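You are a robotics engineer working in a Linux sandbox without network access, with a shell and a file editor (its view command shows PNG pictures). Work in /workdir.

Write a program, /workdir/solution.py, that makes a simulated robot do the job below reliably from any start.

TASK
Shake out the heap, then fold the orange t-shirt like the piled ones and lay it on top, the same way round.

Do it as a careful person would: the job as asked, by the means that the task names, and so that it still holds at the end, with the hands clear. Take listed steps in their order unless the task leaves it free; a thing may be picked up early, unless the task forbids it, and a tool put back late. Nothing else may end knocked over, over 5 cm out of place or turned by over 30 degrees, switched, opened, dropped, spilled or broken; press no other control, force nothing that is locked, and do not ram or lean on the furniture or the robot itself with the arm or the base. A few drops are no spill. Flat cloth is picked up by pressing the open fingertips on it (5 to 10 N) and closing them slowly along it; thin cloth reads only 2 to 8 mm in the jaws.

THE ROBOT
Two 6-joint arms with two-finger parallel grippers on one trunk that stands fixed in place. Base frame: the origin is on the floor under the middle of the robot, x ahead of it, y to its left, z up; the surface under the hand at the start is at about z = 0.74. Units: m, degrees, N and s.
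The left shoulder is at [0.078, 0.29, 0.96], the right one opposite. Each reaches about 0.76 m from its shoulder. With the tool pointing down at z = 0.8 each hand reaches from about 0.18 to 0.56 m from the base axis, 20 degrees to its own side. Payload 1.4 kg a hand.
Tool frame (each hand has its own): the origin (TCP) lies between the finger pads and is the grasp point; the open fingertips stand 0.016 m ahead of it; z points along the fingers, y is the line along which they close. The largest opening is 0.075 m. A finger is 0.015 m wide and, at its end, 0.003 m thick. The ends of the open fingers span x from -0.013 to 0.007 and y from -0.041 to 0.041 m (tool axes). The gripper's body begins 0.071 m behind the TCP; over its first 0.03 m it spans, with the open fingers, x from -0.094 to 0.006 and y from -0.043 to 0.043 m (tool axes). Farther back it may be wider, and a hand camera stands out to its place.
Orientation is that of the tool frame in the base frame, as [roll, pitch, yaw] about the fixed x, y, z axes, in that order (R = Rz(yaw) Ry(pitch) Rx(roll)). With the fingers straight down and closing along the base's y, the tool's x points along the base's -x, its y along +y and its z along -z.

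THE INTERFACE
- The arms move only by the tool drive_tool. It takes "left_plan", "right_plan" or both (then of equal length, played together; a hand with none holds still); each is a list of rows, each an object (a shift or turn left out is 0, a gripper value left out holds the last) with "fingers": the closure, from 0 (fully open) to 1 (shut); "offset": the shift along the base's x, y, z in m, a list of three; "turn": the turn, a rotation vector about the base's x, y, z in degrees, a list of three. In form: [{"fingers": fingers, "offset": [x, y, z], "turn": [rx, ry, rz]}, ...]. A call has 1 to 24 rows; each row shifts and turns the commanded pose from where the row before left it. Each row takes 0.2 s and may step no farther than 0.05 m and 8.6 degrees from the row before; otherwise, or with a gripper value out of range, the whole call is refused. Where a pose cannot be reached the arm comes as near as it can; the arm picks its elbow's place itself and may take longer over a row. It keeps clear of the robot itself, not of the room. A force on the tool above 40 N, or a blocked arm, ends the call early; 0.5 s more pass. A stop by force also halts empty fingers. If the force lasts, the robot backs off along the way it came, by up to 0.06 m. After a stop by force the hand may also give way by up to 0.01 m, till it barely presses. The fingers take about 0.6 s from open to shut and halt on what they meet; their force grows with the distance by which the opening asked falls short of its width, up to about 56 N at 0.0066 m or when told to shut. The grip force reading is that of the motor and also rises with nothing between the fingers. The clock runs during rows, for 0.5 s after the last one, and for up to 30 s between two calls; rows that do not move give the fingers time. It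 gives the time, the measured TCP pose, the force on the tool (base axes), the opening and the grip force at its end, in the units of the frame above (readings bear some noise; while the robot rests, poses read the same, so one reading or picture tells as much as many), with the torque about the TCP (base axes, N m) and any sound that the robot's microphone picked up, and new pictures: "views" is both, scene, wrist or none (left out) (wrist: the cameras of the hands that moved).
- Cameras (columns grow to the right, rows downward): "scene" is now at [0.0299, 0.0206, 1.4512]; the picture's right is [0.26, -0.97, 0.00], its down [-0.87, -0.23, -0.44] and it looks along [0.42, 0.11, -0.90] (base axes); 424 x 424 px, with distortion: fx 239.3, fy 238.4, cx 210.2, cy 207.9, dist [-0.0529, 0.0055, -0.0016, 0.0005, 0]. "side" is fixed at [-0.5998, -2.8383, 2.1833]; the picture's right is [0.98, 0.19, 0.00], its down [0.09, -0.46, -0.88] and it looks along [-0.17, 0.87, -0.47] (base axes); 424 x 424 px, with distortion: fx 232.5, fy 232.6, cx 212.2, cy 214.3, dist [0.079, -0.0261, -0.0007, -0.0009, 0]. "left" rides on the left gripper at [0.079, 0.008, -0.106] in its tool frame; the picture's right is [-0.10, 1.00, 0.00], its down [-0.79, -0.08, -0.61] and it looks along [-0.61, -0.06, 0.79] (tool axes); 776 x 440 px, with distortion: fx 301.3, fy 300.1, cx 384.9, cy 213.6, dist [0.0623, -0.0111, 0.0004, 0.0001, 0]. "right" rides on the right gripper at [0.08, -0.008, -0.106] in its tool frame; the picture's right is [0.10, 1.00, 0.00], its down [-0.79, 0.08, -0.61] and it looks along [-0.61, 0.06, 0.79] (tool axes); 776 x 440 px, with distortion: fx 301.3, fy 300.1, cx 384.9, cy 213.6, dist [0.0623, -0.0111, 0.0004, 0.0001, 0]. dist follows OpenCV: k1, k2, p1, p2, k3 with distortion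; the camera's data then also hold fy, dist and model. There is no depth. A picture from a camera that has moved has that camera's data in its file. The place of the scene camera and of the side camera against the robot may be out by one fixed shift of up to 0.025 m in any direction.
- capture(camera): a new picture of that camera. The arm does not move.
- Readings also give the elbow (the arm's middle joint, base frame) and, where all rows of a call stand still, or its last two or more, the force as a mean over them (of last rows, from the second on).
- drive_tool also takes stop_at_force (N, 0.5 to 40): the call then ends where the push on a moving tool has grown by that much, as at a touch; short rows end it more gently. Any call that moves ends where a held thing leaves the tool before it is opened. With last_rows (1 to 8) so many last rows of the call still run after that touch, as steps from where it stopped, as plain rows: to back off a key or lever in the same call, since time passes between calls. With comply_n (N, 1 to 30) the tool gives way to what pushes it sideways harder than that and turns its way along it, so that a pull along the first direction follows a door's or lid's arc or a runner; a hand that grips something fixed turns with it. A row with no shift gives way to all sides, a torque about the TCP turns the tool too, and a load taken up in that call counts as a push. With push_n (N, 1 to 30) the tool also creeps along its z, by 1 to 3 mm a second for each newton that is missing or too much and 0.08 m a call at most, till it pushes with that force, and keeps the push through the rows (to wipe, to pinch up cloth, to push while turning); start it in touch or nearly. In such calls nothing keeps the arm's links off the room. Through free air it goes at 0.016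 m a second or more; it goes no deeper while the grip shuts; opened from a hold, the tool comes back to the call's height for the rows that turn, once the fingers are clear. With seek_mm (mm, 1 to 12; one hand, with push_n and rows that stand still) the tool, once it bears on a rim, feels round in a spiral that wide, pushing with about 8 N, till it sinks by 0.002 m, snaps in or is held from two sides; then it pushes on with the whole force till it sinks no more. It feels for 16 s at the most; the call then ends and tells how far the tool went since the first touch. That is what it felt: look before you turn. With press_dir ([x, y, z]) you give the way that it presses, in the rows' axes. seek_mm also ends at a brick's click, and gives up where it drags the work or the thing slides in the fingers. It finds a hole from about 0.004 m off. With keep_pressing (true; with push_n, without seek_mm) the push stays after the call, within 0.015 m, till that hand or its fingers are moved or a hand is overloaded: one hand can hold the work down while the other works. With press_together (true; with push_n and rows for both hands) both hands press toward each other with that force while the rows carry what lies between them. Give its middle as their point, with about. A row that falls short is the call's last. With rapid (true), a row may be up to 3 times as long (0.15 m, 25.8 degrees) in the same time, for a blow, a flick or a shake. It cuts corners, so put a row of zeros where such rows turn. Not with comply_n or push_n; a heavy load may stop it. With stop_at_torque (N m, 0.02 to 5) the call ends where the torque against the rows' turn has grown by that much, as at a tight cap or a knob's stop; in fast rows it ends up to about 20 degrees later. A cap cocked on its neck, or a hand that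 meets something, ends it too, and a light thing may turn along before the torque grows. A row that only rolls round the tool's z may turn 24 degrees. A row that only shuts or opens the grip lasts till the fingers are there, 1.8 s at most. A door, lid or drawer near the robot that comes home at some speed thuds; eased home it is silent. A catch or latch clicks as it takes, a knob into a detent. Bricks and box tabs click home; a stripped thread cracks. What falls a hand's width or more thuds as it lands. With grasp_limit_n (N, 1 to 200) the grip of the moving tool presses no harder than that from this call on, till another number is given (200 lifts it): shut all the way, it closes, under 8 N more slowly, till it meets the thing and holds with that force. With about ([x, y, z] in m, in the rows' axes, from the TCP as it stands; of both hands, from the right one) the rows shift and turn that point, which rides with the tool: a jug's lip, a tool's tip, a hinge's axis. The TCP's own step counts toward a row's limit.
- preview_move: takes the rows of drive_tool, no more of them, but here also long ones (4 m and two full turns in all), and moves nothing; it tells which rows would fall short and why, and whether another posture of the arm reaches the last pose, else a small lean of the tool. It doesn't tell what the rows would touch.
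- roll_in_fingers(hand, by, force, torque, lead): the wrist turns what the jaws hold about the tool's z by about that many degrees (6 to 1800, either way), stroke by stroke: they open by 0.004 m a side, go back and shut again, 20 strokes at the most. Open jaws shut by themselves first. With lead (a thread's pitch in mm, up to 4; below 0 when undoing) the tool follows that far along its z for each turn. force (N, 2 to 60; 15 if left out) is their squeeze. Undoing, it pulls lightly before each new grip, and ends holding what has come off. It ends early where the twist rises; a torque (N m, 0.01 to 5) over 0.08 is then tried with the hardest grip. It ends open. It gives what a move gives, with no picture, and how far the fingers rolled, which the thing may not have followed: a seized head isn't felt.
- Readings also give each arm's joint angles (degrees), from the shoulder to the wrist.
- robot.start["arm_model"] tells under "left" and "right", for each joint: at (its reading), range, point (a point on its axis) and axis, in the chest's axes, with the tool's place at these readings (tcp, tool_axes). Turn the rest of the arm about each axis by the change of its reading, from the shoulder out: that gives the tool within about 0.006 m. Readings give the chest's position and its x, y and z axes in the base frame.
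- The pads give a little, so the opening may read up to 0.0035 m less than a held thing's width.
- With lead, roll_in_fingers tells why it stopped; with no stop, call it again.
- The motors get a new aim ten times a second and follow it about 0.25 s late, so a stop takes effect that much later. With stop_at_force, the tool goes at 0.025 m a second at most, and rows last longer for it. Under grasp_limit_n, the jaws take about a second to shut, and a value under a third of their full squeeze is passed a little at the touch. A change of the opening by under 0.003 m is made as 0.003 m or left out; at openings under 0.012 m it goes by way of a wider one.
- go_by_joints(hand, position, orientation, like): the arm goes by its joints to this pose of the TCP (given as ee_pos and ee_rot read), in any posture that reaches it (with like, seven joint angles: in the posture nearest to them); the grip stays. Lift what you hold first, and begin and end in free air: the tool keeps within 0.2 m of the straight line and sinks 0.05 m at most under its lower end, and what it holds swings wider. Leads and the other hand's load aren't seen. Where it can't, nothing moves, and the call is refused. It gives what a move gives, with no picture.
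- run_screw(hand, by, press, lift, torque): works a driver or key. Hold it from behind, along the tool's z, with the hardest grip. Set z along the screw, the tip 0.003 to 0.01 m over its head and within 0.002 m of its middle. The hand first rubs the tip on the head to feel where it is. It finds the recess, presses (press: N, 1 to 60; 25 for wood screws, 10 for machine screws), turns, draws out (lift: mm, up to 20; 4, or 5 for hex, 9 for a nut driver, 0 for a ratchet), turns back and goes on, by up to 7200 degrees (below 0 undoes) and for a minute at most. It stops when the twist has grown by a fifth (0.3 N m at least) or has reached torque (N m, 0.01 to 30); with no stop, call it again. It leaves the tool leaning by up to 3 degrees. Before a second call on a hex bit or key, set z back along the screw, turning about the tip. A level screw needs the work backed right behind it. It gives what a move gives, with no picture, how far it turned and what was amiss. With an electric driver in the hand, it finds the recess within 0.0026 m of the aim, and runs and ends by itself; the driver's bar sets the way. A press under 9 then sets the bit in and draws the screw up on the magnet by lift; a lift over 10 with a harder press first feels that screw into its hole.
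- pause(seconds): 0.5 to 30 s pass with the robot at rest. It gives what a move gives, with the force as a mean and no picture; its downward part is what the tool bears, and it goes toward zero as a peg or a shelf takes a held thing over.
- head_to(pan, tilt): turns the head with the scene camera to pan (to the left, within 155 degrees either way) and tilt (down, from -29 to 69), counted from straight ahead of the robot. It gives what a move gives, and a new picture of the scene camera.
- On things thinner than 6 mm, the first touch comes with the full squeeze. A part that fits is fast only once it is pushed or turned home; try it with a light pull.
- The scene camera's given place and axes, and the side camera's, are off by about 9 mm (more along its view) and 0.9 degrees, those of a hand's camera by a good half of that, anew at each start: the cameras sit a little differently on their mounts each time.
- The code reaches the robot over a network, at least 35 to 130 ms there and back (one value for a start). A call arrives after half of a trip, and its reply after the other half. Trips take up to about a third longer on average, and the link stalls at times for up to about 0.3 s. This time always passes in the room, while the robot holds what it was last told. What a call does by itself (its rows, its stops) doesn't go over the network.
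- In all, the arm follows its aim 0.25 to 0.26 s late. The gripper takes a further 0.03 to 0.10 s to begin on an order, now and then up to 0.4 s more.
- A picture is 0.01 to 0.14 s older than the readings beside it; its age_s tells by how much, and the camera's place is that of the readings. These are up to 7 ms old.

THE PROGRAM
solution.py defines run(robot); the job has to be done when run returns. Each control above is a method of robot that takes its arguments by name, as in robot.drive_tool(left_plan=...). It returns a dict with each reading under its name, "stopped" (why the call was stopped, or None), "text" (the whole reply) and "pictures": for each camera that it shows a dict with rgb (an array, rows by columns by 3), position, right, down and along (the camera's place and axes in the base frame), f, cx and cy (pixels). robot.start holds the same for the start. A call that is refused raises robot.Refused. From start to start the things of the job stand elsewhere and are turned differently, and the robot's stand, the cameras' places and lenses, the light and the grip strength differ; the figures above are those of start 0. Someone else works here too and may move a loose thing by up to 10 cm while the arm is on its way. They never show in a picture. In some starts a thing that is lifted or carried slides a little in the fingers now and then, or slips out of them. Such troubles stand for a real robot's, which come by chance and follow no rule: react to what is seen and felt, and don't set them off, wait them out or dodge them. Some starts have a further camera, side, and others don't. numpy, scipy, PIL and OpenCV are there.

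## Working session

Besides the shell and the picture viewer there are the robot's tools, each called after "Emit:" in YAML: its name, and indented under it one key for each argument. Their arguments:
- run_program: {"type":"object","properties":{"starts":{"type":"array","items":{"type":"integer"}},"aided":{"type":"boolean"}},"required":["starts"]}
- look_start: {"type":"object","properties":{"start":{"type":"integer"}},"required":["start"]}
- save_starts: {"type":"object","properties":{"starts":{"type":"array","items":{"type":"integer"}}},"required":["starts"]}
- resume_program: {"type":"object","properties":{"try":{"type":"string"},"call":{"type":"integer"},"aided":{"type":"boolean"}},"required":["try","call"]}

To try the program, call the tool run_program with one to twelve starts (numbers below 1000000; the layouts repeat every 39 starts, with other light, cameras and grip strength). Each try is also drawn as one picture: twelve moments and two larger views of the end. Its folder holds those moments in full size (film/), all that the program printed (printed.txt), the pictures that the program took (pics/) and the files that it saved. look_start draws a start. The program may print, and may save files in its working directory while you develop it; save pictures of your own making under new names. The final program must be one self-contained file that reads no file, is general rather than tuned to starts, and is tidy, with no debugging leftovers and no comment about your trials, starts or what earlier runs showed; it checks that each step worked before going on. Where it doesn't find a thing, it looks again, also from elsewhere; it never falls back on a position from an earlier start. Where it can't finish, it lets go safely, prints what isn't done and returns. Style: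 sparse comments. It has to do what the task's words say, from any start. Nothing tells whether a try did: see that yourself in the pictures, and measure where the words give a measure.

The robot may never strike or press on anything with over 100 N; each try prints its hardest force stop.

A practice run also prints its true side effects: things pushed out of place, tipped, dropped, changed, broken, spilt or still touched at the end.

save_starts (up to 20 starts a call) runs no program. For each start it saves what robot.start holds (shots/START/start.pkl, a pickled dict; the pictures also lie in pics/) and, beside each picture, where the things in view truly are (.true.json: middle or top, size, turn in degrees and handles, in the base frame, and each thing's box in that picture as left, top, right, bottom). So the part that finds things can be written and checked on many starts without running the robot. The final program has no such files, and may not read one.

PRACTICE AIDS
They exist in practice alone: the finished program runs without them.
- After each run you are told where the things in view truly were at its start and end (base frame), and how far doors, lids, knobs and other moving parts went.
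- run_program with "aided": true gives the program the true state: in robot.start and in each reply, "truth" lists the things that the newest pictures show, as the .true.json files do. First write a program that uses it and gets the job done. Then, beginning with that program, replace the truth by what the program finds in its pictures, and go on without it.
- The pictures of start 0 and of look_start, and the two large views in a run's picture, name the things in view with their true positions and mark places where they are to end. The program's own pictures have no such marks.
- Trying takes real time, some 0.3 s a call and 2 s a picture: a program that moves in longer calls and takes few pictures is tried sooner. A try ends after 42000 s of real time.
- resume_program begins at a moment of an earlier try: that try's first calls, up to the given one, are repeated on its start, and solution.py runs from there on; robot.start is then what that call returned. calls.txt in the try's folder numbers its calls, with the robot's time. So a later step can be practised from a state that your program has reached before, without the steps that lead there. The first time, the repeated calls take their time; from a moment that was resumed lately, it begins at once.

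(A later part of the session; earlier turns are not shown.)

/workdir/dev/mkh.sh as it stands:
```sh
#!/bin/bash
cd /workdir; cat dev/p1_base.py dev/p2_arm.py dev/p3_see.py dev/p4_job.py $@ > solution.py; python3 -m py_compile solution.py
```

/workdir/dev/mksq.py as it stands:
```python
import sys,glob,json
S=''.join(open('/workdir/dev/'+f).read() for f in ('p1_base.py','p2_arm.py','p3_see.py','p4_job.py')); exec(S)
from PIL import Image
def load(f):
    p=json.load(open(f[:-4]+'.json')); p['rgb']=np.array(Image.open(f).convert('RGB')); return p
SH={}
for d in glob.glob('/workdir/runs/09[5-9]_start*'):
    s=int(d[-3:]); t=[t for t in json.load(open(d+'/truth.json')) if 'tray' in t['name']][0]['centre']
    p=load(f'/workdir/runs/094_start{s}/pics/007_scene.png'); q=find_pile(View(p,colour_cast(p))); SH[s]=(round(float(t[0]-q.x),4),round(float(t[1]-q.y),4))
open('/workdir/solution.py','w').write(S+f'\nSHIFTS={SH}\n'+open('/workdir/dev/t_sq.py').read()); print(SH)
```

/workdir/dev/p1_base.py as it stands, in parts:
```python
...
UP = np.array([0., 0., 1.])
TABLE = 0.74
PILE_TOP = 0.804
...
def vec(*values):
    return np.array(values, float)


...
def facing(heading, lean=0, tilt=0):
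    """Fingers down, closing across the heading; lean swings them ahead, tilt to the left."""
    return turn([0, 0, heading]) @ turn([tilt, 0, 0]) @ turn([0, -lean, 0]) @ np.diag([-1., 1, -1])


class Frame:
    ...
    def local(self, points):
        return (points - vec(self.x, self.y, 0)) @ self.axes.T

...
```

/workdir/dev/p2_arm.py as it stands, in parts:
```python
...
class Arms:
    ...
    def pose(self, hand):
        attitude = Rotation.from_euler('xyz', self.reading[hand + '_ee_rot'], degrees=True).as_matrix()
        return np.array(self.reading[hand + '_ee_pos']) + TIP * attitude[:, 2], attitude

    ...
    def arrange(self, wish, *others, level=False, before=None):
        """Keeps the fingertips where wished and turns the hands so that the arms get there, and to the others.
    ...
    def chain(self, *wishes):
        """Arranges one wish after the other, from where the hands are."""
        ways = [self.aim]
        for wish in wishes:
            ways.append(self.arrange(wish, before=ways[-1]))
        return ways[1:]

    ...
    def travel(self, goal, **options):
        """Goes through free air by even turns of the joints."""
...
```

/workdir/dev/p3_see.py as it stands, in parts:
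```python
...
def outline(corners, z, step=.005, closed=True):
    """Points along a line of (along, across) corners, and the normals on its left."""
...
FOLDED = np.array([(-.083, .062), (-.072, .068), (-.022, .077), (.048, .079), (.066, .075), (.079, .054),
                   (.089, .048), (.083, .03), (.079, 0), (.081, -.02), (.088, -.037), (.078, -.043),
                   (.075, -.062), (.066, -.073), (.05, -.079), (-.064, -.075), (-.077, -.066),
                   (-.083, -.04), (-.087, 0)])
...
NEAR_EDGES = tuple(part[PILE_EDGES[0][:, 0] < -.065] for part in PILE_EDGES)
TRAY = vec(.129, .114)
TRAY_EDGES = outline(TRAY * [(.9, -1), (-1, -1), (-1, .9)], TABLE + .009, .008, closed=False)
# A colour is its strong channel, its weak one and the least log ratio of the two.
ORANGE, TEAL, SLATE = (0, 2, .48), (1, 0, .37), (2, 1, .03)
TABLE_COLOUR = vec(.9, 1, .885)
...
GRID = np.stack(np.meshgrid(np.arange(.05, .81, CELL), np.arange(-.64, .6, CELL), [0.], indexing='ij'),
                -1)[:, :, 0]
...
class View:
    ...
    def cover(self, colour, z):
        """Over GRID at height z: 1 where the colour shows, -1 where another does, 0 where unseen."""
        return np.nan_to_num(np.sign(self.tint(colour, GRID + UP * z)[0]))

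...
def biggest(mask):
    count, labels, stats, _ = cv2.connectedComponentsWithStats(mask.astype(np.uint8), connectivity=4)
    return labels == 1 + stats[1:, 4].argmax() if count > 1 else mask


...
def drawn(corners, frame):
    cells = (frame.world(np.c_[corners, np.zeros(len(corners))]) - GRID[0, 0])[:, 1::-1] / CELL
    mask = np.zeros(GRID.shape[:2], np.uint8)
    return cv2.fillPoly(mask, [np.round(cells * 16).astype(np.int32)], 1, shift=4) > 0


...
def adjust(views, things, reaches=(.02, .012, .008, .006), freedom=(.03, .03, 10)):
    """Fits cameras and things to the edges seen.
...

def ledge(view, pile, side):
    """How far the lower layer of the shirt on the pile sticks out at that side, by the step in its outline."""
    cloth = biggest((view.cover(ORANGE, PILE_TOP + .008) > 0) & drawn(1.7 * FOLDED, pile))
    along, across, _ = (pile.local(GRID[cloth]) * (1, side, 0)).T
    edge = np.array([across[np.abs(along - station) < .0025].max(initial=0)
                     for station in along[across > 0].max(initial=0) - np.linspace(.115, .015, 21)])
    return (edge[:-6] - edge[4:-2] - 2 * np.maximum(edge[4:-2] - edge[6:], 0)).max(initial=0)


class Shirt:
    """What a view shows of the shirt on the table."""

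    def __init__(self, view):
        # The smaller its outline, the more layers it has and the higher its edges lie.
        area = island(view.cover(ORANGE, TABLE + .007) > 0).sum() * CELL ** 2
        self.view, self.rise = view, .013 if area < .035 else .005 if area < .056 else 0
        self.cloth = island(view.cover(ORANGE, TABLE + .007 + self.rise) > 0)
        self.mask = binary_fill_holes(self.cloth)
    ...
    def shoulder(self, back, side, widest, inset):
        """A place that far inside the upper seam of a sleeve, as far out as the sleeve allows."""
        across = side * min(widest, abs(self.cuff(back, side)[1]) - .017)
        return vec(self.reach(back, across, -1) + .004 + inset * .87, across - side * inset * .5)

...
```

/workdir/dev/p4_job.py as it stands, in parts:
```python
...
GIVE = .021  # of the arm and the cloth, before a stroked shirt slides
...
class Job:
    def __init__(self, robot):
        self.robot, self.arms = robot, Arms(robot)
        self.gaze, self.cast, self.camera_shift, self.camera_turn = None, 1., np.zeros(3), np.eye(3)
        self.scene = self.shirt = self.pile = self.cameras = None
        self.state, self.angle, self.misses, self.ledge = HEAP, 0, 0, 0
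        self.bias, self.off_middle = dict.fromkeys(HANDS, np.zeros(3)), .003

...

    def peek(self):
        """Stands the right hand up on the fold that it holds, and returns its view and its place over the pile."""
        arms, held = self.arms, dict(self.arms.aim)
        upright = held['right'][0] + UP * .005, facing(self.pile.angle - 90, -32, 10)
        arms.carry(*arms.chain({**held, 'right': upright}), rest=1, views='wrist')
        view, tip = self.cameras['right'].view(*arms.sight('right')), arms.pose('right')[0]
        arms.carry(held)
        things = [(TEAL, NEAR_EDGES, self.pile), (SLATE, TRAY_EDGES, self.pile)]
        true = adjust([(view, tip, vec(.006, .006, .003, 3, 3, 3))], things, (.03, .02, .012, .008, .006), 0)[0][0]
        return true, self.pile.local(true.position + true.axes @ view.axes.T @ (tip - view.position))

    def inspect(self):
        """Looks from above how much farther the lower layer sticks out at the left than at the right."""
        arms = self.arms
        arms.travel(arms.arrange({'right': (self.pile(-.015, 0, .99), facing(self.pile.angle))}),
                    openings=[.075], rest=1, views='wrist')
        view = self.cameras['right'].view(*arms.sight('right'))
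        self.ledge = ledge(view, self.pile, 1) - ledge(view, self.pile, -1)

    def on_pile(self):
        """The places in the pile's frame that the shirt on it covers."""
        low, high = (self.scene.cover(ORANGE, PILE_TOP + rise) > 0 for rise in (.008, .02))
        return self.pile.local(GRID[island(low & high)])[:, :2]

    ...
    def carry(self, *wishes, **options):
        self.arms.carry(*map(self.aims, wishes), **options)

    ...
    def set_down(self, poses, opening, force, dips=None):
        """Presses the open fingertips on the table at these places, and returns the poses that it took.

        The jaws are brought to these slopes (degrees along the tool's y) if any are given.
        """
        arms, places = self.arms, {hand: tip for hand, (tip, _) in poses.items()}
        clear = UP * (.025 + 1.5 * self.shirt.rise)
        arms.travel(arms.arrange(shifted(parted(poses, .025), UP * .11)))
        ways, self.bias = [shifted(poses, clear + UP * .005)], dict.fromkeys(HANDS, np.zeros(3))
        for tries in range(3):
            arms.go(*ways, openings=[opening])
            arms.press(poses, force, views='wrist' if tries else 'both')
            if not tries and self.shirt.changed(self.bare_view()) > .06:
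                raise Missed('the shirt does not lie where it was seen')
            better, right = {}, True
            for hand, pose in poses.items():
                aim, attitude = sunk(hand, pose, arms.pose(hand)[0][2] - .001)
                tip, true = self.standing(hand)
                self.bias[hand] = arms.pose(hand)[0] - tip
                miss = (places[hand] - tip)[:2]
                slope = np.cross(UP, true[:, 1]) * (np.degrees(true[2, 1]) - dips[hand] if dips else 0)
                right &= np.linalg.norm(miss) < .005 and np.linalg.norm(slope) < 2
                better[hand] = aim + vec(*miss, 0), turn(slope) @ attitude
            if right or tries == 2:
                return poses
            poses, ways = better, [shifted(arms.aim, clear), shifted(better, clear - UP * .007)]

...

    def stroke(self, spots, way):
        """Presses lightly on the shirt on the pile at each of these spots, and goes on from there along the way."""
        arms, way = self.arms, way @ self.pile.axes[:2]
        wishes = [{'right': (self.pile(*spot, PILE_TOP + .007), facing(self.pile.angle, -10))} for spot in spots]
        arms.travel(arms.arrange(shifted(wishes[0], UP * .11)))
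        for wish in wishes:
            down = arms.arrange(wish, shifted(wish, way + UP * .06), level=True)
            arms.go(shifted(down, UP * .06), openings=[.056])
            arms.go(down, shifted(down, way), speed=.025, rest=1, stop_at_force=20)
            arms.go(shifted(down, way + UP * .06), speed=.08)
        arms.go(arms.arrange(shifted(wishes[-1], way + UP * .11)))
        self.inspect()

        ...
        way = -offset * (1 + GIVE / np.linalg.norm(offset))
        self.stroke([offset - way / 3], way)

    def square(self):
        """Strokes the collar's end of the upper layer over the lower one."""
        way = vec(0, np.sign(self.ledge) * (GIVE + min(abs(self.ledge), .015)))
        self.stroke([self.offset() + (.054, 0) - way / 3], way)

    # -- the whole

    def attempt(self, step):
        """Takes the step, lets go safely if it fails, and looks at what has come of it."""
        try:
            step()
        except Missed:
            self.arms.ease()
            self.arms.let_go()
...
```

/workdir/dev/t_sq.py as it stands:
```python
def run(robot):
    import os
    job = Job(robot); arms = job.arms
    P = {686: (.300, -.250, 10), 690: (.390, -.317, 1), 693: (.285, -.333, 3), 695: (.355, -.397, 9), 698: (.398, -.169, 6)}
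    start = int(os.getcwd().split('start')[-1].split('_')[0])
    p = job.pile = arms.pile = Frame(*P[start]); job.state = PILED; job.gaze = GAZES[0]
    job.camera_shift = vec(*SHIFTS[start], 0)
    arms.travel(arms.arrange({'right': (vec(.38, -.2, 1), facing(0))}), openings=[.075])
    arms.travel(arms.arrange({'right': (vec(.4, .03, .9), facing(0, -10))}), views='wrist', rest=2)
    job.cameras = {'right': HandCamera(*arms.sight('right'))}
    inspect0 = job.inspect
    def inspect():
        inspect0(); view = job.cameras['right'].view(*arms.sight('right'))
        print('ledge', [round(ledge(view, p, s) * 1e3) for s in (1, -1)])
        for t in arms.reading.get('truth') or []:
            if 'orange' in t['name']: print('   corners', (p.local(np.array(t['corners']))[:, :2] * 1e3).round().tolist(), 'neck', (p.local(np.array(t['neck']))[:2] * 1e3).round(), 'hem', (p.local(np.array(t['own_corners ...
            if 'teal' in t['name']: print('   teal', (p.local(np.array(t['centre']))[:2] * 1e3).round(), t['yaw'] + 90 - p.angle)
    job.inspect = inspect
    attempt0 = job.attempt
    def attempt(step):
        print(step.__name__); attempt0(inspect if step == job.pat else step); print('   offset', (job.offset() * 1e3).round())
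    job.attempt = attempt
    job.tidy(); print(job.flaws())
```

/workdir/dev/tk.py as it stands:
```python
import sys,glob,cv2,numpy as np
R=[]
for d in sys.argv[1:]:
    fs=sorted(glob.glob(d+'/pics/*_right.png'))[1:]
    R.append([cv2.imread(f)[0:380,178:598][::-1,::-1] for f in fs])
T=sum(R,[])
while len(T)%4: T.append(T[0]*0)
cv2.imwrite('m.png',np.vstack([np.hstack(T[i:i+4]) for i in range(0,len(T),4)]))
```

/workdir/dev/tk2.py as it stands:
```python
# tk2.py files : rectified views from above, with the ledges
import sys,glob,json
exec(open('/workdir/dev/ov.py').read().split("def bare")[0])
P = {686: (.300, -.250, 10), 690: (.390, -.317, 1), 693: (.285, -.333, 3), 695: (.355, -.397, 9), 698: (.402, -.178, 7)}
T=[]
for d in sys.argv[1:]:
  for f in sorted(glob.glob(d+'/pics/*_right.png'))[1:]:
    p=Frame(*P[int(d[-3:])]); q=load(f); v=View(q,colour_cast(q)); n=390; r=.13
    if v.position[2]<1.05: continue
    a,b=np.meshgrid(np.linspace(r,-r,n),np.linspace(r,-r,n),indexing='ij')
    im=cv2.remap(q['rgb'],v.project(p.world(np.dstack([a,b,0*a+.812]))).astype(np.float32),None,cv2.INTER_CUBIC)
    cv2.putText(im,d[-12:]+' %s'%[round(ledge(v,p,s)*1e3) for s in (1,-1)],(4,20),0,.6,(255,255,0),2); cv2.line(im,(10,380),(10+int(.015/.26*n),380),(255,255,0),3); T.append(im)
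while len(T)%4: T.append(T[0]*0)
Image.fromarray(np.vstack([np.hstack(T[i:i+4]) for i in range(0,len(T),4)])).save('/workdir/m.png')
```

View /workdir/m.png

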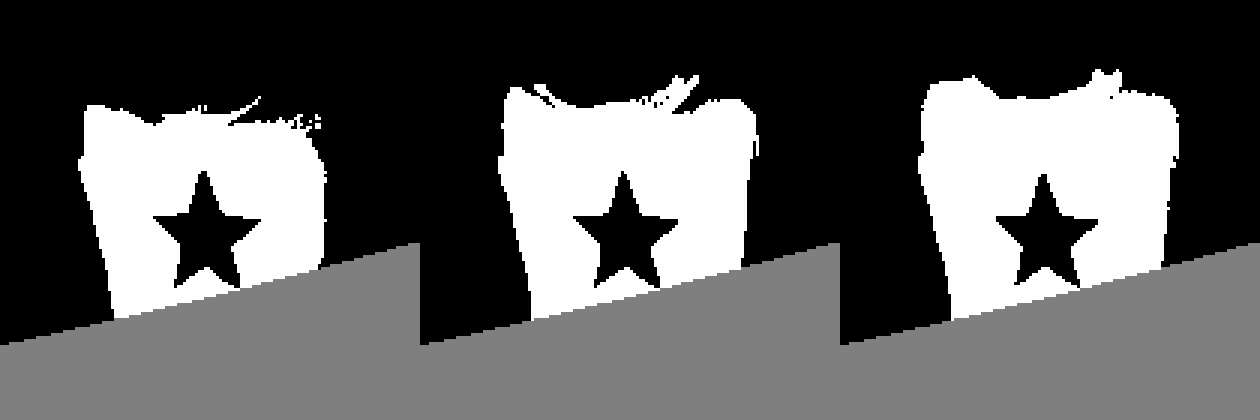

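```bash
cd /workdir; python3 - <<'E'
import re
def sub(f,a,b):
    s=open(f).read(); assert s.count(a)==1,(a,s.count(a)); open(f,'w').write(s.replace(a,b))
def between(f,a,b,new):
    s=open(f).read(); i=s.index(a); j=s.index(b,i); open(f,'w').write(s[:i]+new+s[j:])
between('dev/p3_see.py','def ledge(','class Shirt:','''def ledge(cells, side):
    """How far a folded shirt's lower layer sticks out at that side, by the step in its outline, and its shoulder."""
    along, across, _ = (cells * (1, side, 0)).T
    stations = along[across > 0].max(initial=0) - np.linspace(.115, .015, 21)
    edge = np.array([across[np.abs(along - station) < .0025].max(initial=0) for station in stations])
    steps = edge[:-6] - edge[4:-2] - 2 * np.maximum(edge[4:-2] - edge[6:], 0)
    return steps.max(initial=0), vec(stations[-4], side * edge[-3])


''')
sub('dev/p3_see.py','''# A colour is''','''TRAY_RIM = outline(TRAY * [(-1, 1), (1, 1), (1, -1), (-1, -1)], TABLE + .009, .008)
# A colour is''')
sub('dev/p3_see.py','ORANGE, TEAL, SLATE = (0, 2, .48), (1, 0, .37), (2, 1, .03)','ORANGE, PALE_ORANGE, TEAL, SLATE = (0, 2, .48), (0, 2, .28), (1, 0, .37), (2, 1, .03)')
between('dev/p4_job.py','    def inspect(','    def on_pile(','''    def inspect(self):
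        """Looks from above how much farther the lower layer sticks out at the left than at the right."""
        arms, pile = self.arms, self.pile
        arms.travel(arms.arrange({'right': (pile(-.03, 0, 1), facing(pile.angle))}),
                    openings=[.075], rest=1, views='wrist')
        view = self.over_pile((SLATE, TRAY_RIM, pile))[0]
        cells = pile.local(GRID[biggest((view.cover(PALE_ORANGE, PILE_TOP + .008) > 0) & drawn(1.6 * FOLDED, pile))])
        (left, at_left), (right, at_right) = ledge(cells, 1), ledge(cells, -1)
        self.ledge, self.shoulder = left - right, at_left if left > right else at_right

''')
between('dev/p4_job.py','    def peek(','    def inspect(','''    def over_pile(self, *things):
        """The right hand's latest view, set right by the edges of these things, and its place over the pile."""
        view, tip = self.cameras['right'].view(*self.arms.sight('right')), self.arms.pose('right')[0]
        true = adjust([(view, tip, vec(.006, .006, .003, 3, 3, 3))], things, (.03, .02, .012, .008, .006), 0)[0][0]
        return true, self.pile.local(true.position + true.axes @ view.axes.T @ (tip - view.position))

    def peek(self):
        """Stands the right hand up on the fold that it holds, and returns its view and its place over the pile."""
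        arms, held = self.arms, dict(self.arms.aim)
        upright = held['right'][0] + UP * .005, facing(self.pile.angle - 90, -32, 10)
        arms.carry(*arms.chain({**held, 'right': upright}), rest=1, views='wrist')
        sight = arms.sight('right')
        arms.carry(held)
        return self.over_pile(sight, (TEAL, NEAR_EDGES), (SLATE, TRAY_EDGES))

''')
between('dev/p4_job.py','    def over_pile(','        true = adjust(','''    def over_pile(self, sight, *marks):
        """A view of the right hand, set right by these coloured edges of the pile, and the hand's place over it."""
        view, tip = self.cameras['right'].view(*sight), sight[1]
        things = [(colour, edges, self.pile) for colour, edges in marks]
''')
sub('dev/p4_job.py',"view = self.over_pile((SLATE, TRAY_RIM, pile))[0]","view, _ = self.over_pile(arms.sight('right'), (SLATE, TRAY_RIM))")
sub('dev/p4_job.py',"self.scene = self.shirt = self.pile = self.cameras = None","self.scene = self.shirt = self.pile = self.cameras = self.shoulder = None")
sub('dev/p4_job.py',"def stroke(self, spots, way):","def stroke(self, spots, way, opening=.056, height=.007):")
sub('dev/p4_job.py',"PILE_TOP + .007), facing","PILE_TOP + height), facing")
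sub('dev/p4_job.py',"openings=[.056])","openings=[opening])")
between('dev/p4_job.py','    def square(','    # -- the whole','''    def square(self):
        """Strokes a shoulder outward, over the lower layer."""
        outward = vec(0, np.sign(self.ledge))
        self.stroke([self.shoulder - outward * .04], outward * (GIVE + min(abs(self.ledge), .015)), .014, 0)

''')
E
python3 dev/mksq.py
```

```text
{695: (-0.0043, 0.0013), 693: (-0.0177, 0.0166), 698: (-0.0133, 0.0179), 690: (-0.0188, -0.013), 686: (-0.0087, 0.0264)}
```

Emit:
resume_program:
  try: "094_start693"
  call: 110
  aided: true

```text
start 693: the program crashed; ended at 276 s after 3 calls; force stops 0; side effects: none; picture: runs/107_start693/film.png
truly, at the start (base frame, m): orange baby t-shirt middle [0.396, 0.023, 0.742], its own corners (two of the hem, then the upper outer ends) [[0.25, 0.196, 0.742], [0.188, -0.066, 0.744], [0.434, -0.2, 0.743], [0.53, 0.206, 0.743]], the middle of its top edge [0.553, -0.014, 0.742], 100% lying open; folded teal t-shirt middle [0.285, -0.333, 0.794], turned -87.0 degrees; folded blue t-shirt middle [0.29, -0.33, 0.774], turned -86.0 degrees; folded cream t-shirt middle [0.287, -0.334, 0.754], turned -88.0 degrees; clothes tray middle [0.286, -0.333, 0.746], turned -87.0 degrees
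truly, at the end (base frame, m): orange baby t-shirt middle [0.276, -0.334, 0.818], its own corners (two of the hem, then the upper outer ends) [[0.331, -0.289, 0.811], [0.347, -0.375, 0.805], [0.297, -0.334, 0.831], [0.29, -0.302, 0.821]], the middle of its top edge [0.369, -0.343, 0.806], 30% lying open; folded teal t-shirt middle [0.285, -0.333, 0.794], turned -87.0 degrees; folded blue t-shirt middle [0.29, -0.33, 0.774], turned -86.0 degrees; folded cream t-shirt middle [0.287, -0.334, 0.754], turned -88.0 degrees; clothes tray middle [0.286, -0.333, 0.746], turned -87.0 degrees
pat
Traceback (most recent call last):
  File "solution.py", line 1435, in run
    job.tidy(); print(job.flaws())
    ~~~~~~~~^^
  File "solution.py", line 1360, in tidy
    self.attempt(self.pat)
    ~~~~~~~~~~~~^^^^^^^^^^
  File "solution.py", line 1433, in attempt
    print(step.__name__); attempt0(inspect if step == job.pat else step); print('   offset', (job.offset() * 1e3).round())
                          ~~~~~~~~^^^^^^^^^^^^^^^^^^^^^^^^^^^^^^^^^^^^^^
  File "solution.py", line 1343, in attempt
    step()
    ~~~~^^
  File "solution.py", line 1426, in inspect
    print('ledge', [round(ledge(view, p, s) * 1e3) for s in (1, -1)])
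                          ~~~~~^^^^^^^^^^^^
TypeError: ledge() takes 2 positional arguments but 3 were given
```

Emit:
resume_program:
  try: "094_start698"
  call: 121
  aided: true

```text
start 698: the program crashed; ended at 307 s after 3 calls; force stops 0; side effects: none; picture: runs/108_start698/film.png
truly, at the start (base frame, m): orange baby t-shirt middle [0.383, 0.26, 0.742], its own corners (two of the hem, then the upper outer ends) [[0.196, 0.389, 0.742], [0.205, 0.12, 0.744], [0.477, 0.054, 0.743], [0.463, 0.472, 0.743]], the middle of its top edge [0.543, 0.265, 0.742], 100% lying open; folded teal t-shirt middle [0.398, -0.169, 0.794], turned -84.0 degrees; folded blue t-shirt middle [0.403, -0.163, 0.774], turned -83.0 degrees; folded cream t-shirt middle [0.401, -0.168, 0.754], turned -85.0 degrees; clothes tray middle [0.399, -0.168, 0.746], turned -84.0 degrees
truly, at the end (base frame, m): orange baby t-shirt middle [0.397, -0.183, 0.818], its own corners (two of the hem, then the upper outer ends) [[0.453, -0.097, 0.806], [0.462, -0.195, 0.809], [0.387, -0.21, 0.812], [0.412, -0.18, 0.809]], the middle of its top edge [0.49, -0.173, 0.805], 29% lying open; folded teal t-shirt middle [0.402, -0.178, 0.794], turned -83.0 degrees; folded blue t-shirt middle [0.407, -0.172, 0.774], turned -83.0 degrees; folded cream t-shirt middle [0.404, -0.176, 0.754], turned -84.0 degrees; clothes tray middle [0.399, -0.168, 0.746], turned -84.0 degrees
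pat
Traceback (most recent call last):
  File "solution.py", line 1435, in run
    job.tidy(); print(job.flaws())
    ~~~~~~~~^^
  File "solution.py", line 1360, in tidy
    self.attempt(self.pat)
    ~~~~~~~~~~~~^^^^^^^^^^
  File "solution.py", line 1433, in attempt
    print(step.__name__); attempt0(inspect if step == job.pat else step); print('   offset', (job.offset() * 1e3).round())
                          ~~~~~~~~^^^^^^^^^^^^^^^^^^^^^^^^^^^^^^^^^^^^^^
  File "solution.py", line 1343, in attempt
    step()
    ~~~~^^
  File "solution.py", line 1426, in inspect
    print('ledge', [round(ledge(view, p, s) * 1e3) for s in (1, -1)])
                          ~~~~~^^^^^^^^^^^^
TypeError: ledge() takes 2 positional arguments but 3 were given
```

Emit:
resume_program:
  try: "094_start686"
  call: 125
  aided: true

```text
start 686: the program crashed; ended at 313 s after 3 calls; force stops 0; side effects: none; picture: runs/109_start686/film.png
truly, at the start (base frame, m): orange baby t-shirt middle [0.384, 0.219, 0.742], its own corners (two of the hem, then the upper outer ends) [[0.174, 0.303, 0.742], [0.243, 0.043, 0.744], [0.522, 0.039, 0.743], [0.416, 0.443, 0.743]], the middle of its top edge [0.54, 0.26, 0.742], 100% lying open; folded teal t-shirt middle [0.296, -0.242, 0.794], turned -81.0 degrees; folded blue t-shirt middle [0.3, -0.235, 0.774], turned -80.0 degrees; folded cream t-shirt middle [0.298, -0.239, 0.754], turned -81.0 degrees; clothes tray middle [0.297, -0.241, 0.746], turned -81.0 degrees
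truly, at the end (base frame, m): orange baby t-shirt middle [0.293, -0.251, 0.818], its own corners (two of the hem, then the upper outer ends) [[0.347, -0.205, 0.809], [0.38, -0.29, 0.818], [0.3, -0.228, 0.83], [0.332, -0.258, 0.813]], the middle of its top edge [0.377, -0.243, 0.806], 28% lying open; folded teal t-shirt middle [0.3, -0.25, 0.794], turned -80.0 degrees; folded blue t-shirt middle [0.304, -0.243, 0.774], turned -79.0 degrees; folded cream t-shirt middle [0.302, -0.246, 0.754], turned -81.0 degrees; clothes tray middle [0.297, -0.241, 0.746], turned -81.0 degrees
pat
Traceback (most recent call last):
  File "solution.py", line 1435, in run
    job.tidy(); print(job.flaws())
    ~~~~~~~~^^
  File "solution.py", line 1360, in tidy
    self.attempt(self.pat)
    ~~~~~~~~~~~~^^^^^^^^^^
  File "solution.py", line 1433, in attempt
    print(step.__name__); attempt0(inspect if step == job.pat else step); print('   offset', (job.offset() * 1e3).round())
                          ~~~~~~~~^^^^^^^^^^^^^^^^^^^^^^^^^^^^^^^^^^^^^^
  File "solution.py", line 1343, in attempt
    step()
    ~~~~^^
  File "solution.py", line 1426, in inspect
    print('ledge', [round(ledge(view, p, s) * 1e3) for s in (1, -1)])
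                          ~~~~~^^^^^^^^^^^^
TypeError: ledge() takes 2 positional arguments but 3 were given
```

```bash
cd /workdir; python3 - <<'E'
s=open('dev/tk2.py').read()
s=s.replace("    a,b=np.mesh","""    v=adjust([(v,v.position+p.axes[0]*.08-UP*.12,vec(.006,.006,.003,3,3,3))],[(SLATE,TRAY_RIM,p)],(.03,.02,.012,.008,.006),0)[0][0]
    cells=p.local(GRID[biggest((v.cover(PALE_ORANGE,PILE_TOP+.008)>0)&drawn(1.6*FOLDED,p))])
    a,b=np.mesh""").replace("ledge(v,p,s)*","ledge(cells,s)[0]*")
open('dev/tk2.py','w').write(s)
E
python3 dev/tk2.py runs/10[7-9]_*
```

```text
(no output)
```

View /workdir/m.png

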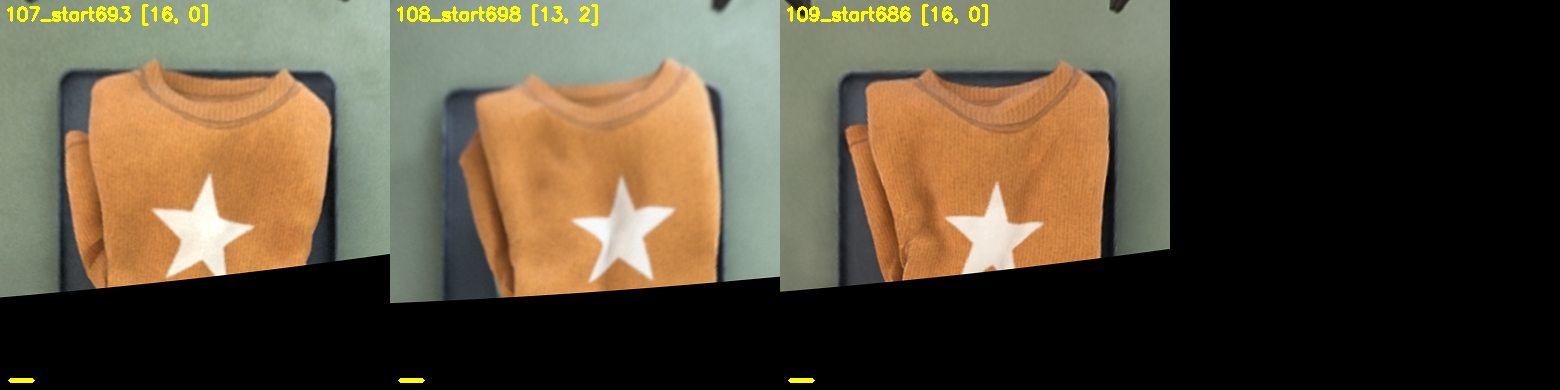

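```bash
cd /workdir; python3 - <<'E'
s=open('dev/t_sq.py').read()
s=s.replace("print('ledge', [round(ledge(view, p, s) * 1e3) for s in (1, -1)])","print('ledge', round(job.ledge * 1e3), (job.shoulder * 1e3).round())")
s=s.replace("    attempt0 = job.attempt\n","""    go0 = arms.go
    def go(*a, **k):
        if k.get('stop_at_force') != 20: return go0(*a, **k)
        out = go0(*a, views='wrist', **k); print('   tip', (p.local(arms.pose('right')[0]) * 1e3).round(), 'aim', (p.local(arms.aim['right'][0]) * 1e3).round(), arms.reading['right_force']); return out
    arms.go = go
    attempt0 = job.attempt
""")
open('dev/t_sq.py','w').write(s)
E
python3 dev/mksq.py
```

```text
{695: (-0.0043, 0.0013), 693: (-0.0177, 0.0166), 698: (-0.0133, 0.0179), 690: (-0.0188, -0.013), 686: (-0.0087, 0.0264)}
```

Emit:
resume_program:
  try: "094_start693"
  call: 110
  aided: true

```text
start 693: the program ran to its end; ended at 306 s after 21 calls; force stops 0; side effects: none; picture: runs/110_start693/film.png
truly, at the start (base frame, m): orange baby t-shirt middle [0.396, 0.023, 0.742], its own corners (two of the hem, then the upper outer ends) [[0.25, 0.196, 0.742], [0.188, -0.066, 0.744], [0.434, -0.2, 0.743], [0.53, 0.206, 0.743]], the middle of its top edge [0.553, -0.014, 0.742], 100% lying open; folded teal t-shirt middle [0.285, -0.333, 0.794], turned -87.0 degrees; folded blue t-shirt middle [0.29, -0.33, 0.774], turned -86.0 degrees; folded cream t-shirt middle [0.287, -0.334, 0.754], turned -88.0 degrees; clothes tray middle [0.286, -0.333, 0.746], turned -87.0 degrees
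truly, at the end (base frame, m): orange baby t-shirt middle [0.276, -0.346, 0.817], its own corners (two of the hem, then the upper outer ends) [[0.327, -0.294, 0.806], [0.348, -0.382, 0.806], [0.297, -0.345, 0.828], [0.287, -0.316, 0.818]], the middle of its top edge [0.37, -0.34, 0.806], 30% lying open; folded teal t-shirt middle [0.285, -0.346, 0.794], turned -84.0 degrees; folded blue t-shirt middle [0.289, -0.34, 0.774], turned -83.0 degrees; folded cream t-shirt middle [0.287, -0.344, 0.754], turned -85.0 degrees; clothes tray middle [0.286, -0.333, 0.746], turned -87.0 degrees
pat
ledge 16 [61. 70.]
   corners [[-88.0, 57.0], [-82.0, -68.0], [67.0, -90.0], [76.0, 71.0]] neck [ 83. -14.] hem [[48.0, 42.0], [60.0, -45.0]] top 0.842
   teal [0. 0.] 0.0
   offset [-3.  4.]
square
   tip [ 64.  59. 808.] aim [ 61.  66. 804.] [1.0, -2.4, 2.8]
ledge 6 [60. 92.]
   corners [[-90.0, 55.0], [-71.0, -66.0], [79.0, -75.0], [65.0, 95.0]] neck [87. 10.] hem [[45.0, 57.0], [64.0, -35.0]] top 0.843
   teal [2. 3.] 3.0
   offset [ 1. 14.]
centre
   tip [  1.  -4. 815.] aim [ -1.  -9. 811.] [-1.4, 2.7, 3.6]
ledge 12 [57. 68.]
   corners [[-95.0, 36.0], [-77.0, -86.0], [74.0, -96.0], [61.0, 72.0]] neck [ 85. -11.] hem [[44.0, 37.0], [60.0, -52.0]] top 0.842
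   teal [ -1. -13.] 3.0
   offset [-3. -5.]
[]
```

Emit:
resume_program:
  try: "094_start698"
  call: 121
  aided: true

```text
start 698: the program ran to its end; ended at 326 s after 13 calls; force stops 0; side effects: none; picture: runs/111_start698/film.png
truly, at the start (base frame, m): orange baby t-shirt middle [0.383, 0.26, 0.742], its own corners (two of the hem, then the upper outer ends) [[0.196, 0.389, 0.742], [0.205, 0.12, 0.744], [0.477, 0.054, 0.743], [0.463, 0.472, 0.743]], the middle of its top edge [0.543, 0.265, 0.742], 100% lying open; folded teal t-shirt middle [0.398, -0.169, 0.794], turned -84.0 degrees; folded blue t-shirt middle [0.403, -0.163, 0.774], turned -83.0 degrees; folded cream t-shirt middle [0.401, -0.168, 0.754], turned -85.0 degrees; clothes tray middle [0.399, -0.168, 0.746], turned -84.0 degrees
truly, at the end (base frame, m): orange baby t-shirt middle [0.398, -0.177, 0.818], its own corners (two of the hem, then the upper outer ends) [[0.448, -0.083, 0.802], [0.462, -0.191, 0.808], [0.389, -0.207, 0.813], [0.413, -0.176, 0.809]], the middle of its top edge [0.492, -0.158, 0.804], 29% lying open
pat
ledge 8 [58. 71.]
   corners [[-79.0, 43.0], [-71.0, -85.0], [98.0, -75.0], [71.0, 70.0]] neck [ 91. -14.] hem [[62.0, 66.0], [61.0, -33.0]] top 0.838
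   teal [ 3. -9.] 1.0
   offset [ 2. -3.]
square
   tip [ 58.  57. 811.] aim [ 58.  60. 804.] [-4.6, -2.3, 0.1]
ledge 4 [61. 83.]
   corners [[-83.0, 46.0], [-65.0, -83.0], [97.0, -66.0], [68.0, 84.0]] neck [95.  1.] hem [[59.0, 80.0], [61.0, -29.0]] top 0.839
   teal [ 3. -9.] 1.0
   offset [3. 4.]
[]
```

Emit:
resume_program:
  try: "094_start686"
  call: 125
  aided: true

```text
start 686: the program ran to its end; ended at 346 s after 21 calls; force stops 0; side effects: none; picture: runs/112_start686/film.png
truly, at the start (base frame, m): orange baby t-shirt middle [0.384, 0.219, 0.742], its own corners (two of the hem, then the upper outer ends) [[0.174, 0.303, 0.742], [0.243, 0.043, 0.744], [0.522, 0.039, 0.743], [0.416, 0.443, 0.743]], the middle of its top edge [0.54, 0.26, 0.742], 100% lying open; folded teal t-shirt middle [0.296, -0.242, 0.794], turned -81.0 degrees; folded blue t-shirt middle [0.3, -0.235, 0.774], turned -80.0 degrees; folded cream t-shirt middle [0.298, -0.239, 0.754], turned -81.0 degrees; clothes tray middle [0.297, -0.241, 0.746], turned -81.0 degrees
truly, at the end (base frame, m): orange baby t-shirt middle [0.29, -0.256, 0.817], its own corners (two of the hem, then the upper outer ends) [[0.335, -0.2, 0.806], [0.386, -0.29, 0.812], [0.293, -0.238, 0.822], [0.329, -0.26, 0.813]], the middle of its top edge [0.374, -0.241, 0.806], 29% lying open; folded teal t-shirt middle [0.299, -0.254, 0.794], turned -79.0 degrees; folded blue t-shirt middle [0.303, -0.247, 0.774], turned -79.0 degrees; folded cream t-shirt middle [0.301, -0.251, 0.754], turned -80.0 degrees; clothes tray middle [0.297, -0.241, 0.746], turned -81.0 degrees
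pat
ledge 15 [55. 73.]
   corners [[-82.0, 59.0], [-77.0, -69.0], [75.0, -74.0], [70.0, 78.0]] neck [77. -6.] hem [[54.0, 36.0], [72.0, -53.0]] top 0.842
   teal [0. 0.] 0.0
   offset [-0.  2.]
square
   tip [ 54.  62. 809.] aim [ 55.  69. 804.] [-2.4, -3.3, 2.5]
ledge -1 [ 66. -74.]
   corners [[-88.0, 60.0], [-62.0, -71.0], [81.0, -62.0], [63.0, 102.0]] neck [83. 17.] hem [[42.0, 56.0], [80.0, -43.0]] top 0.838
   teal [0. 2.] 1.0
   offset [ 4. 15.]
centre
   tip [ -0.  -4. 814.] aim [ -2.  -9. 811.] [2.7, 2.0, 1.6]
ledge 17 [52. 71.]
   corners [[-93.0, 49.0], [-75.0, -77.0], [75.0, -80.0], [37.0, 97.0]] neck [74. -4.] hem [[43.0, 43.0], [78.0, -54.0]] top 0.841
   teal [-2. -4.] 1.0
   offset [-2.  2.]
['the lower layer of the shirt sticks out']
```

```bash
cd /workdir; python3 dev/tk2.py runs/11[0-2]_*; cp m.png m1.png; python3 dev/tk.py runs/11[0-2]_*
```

```text
(no output)
```

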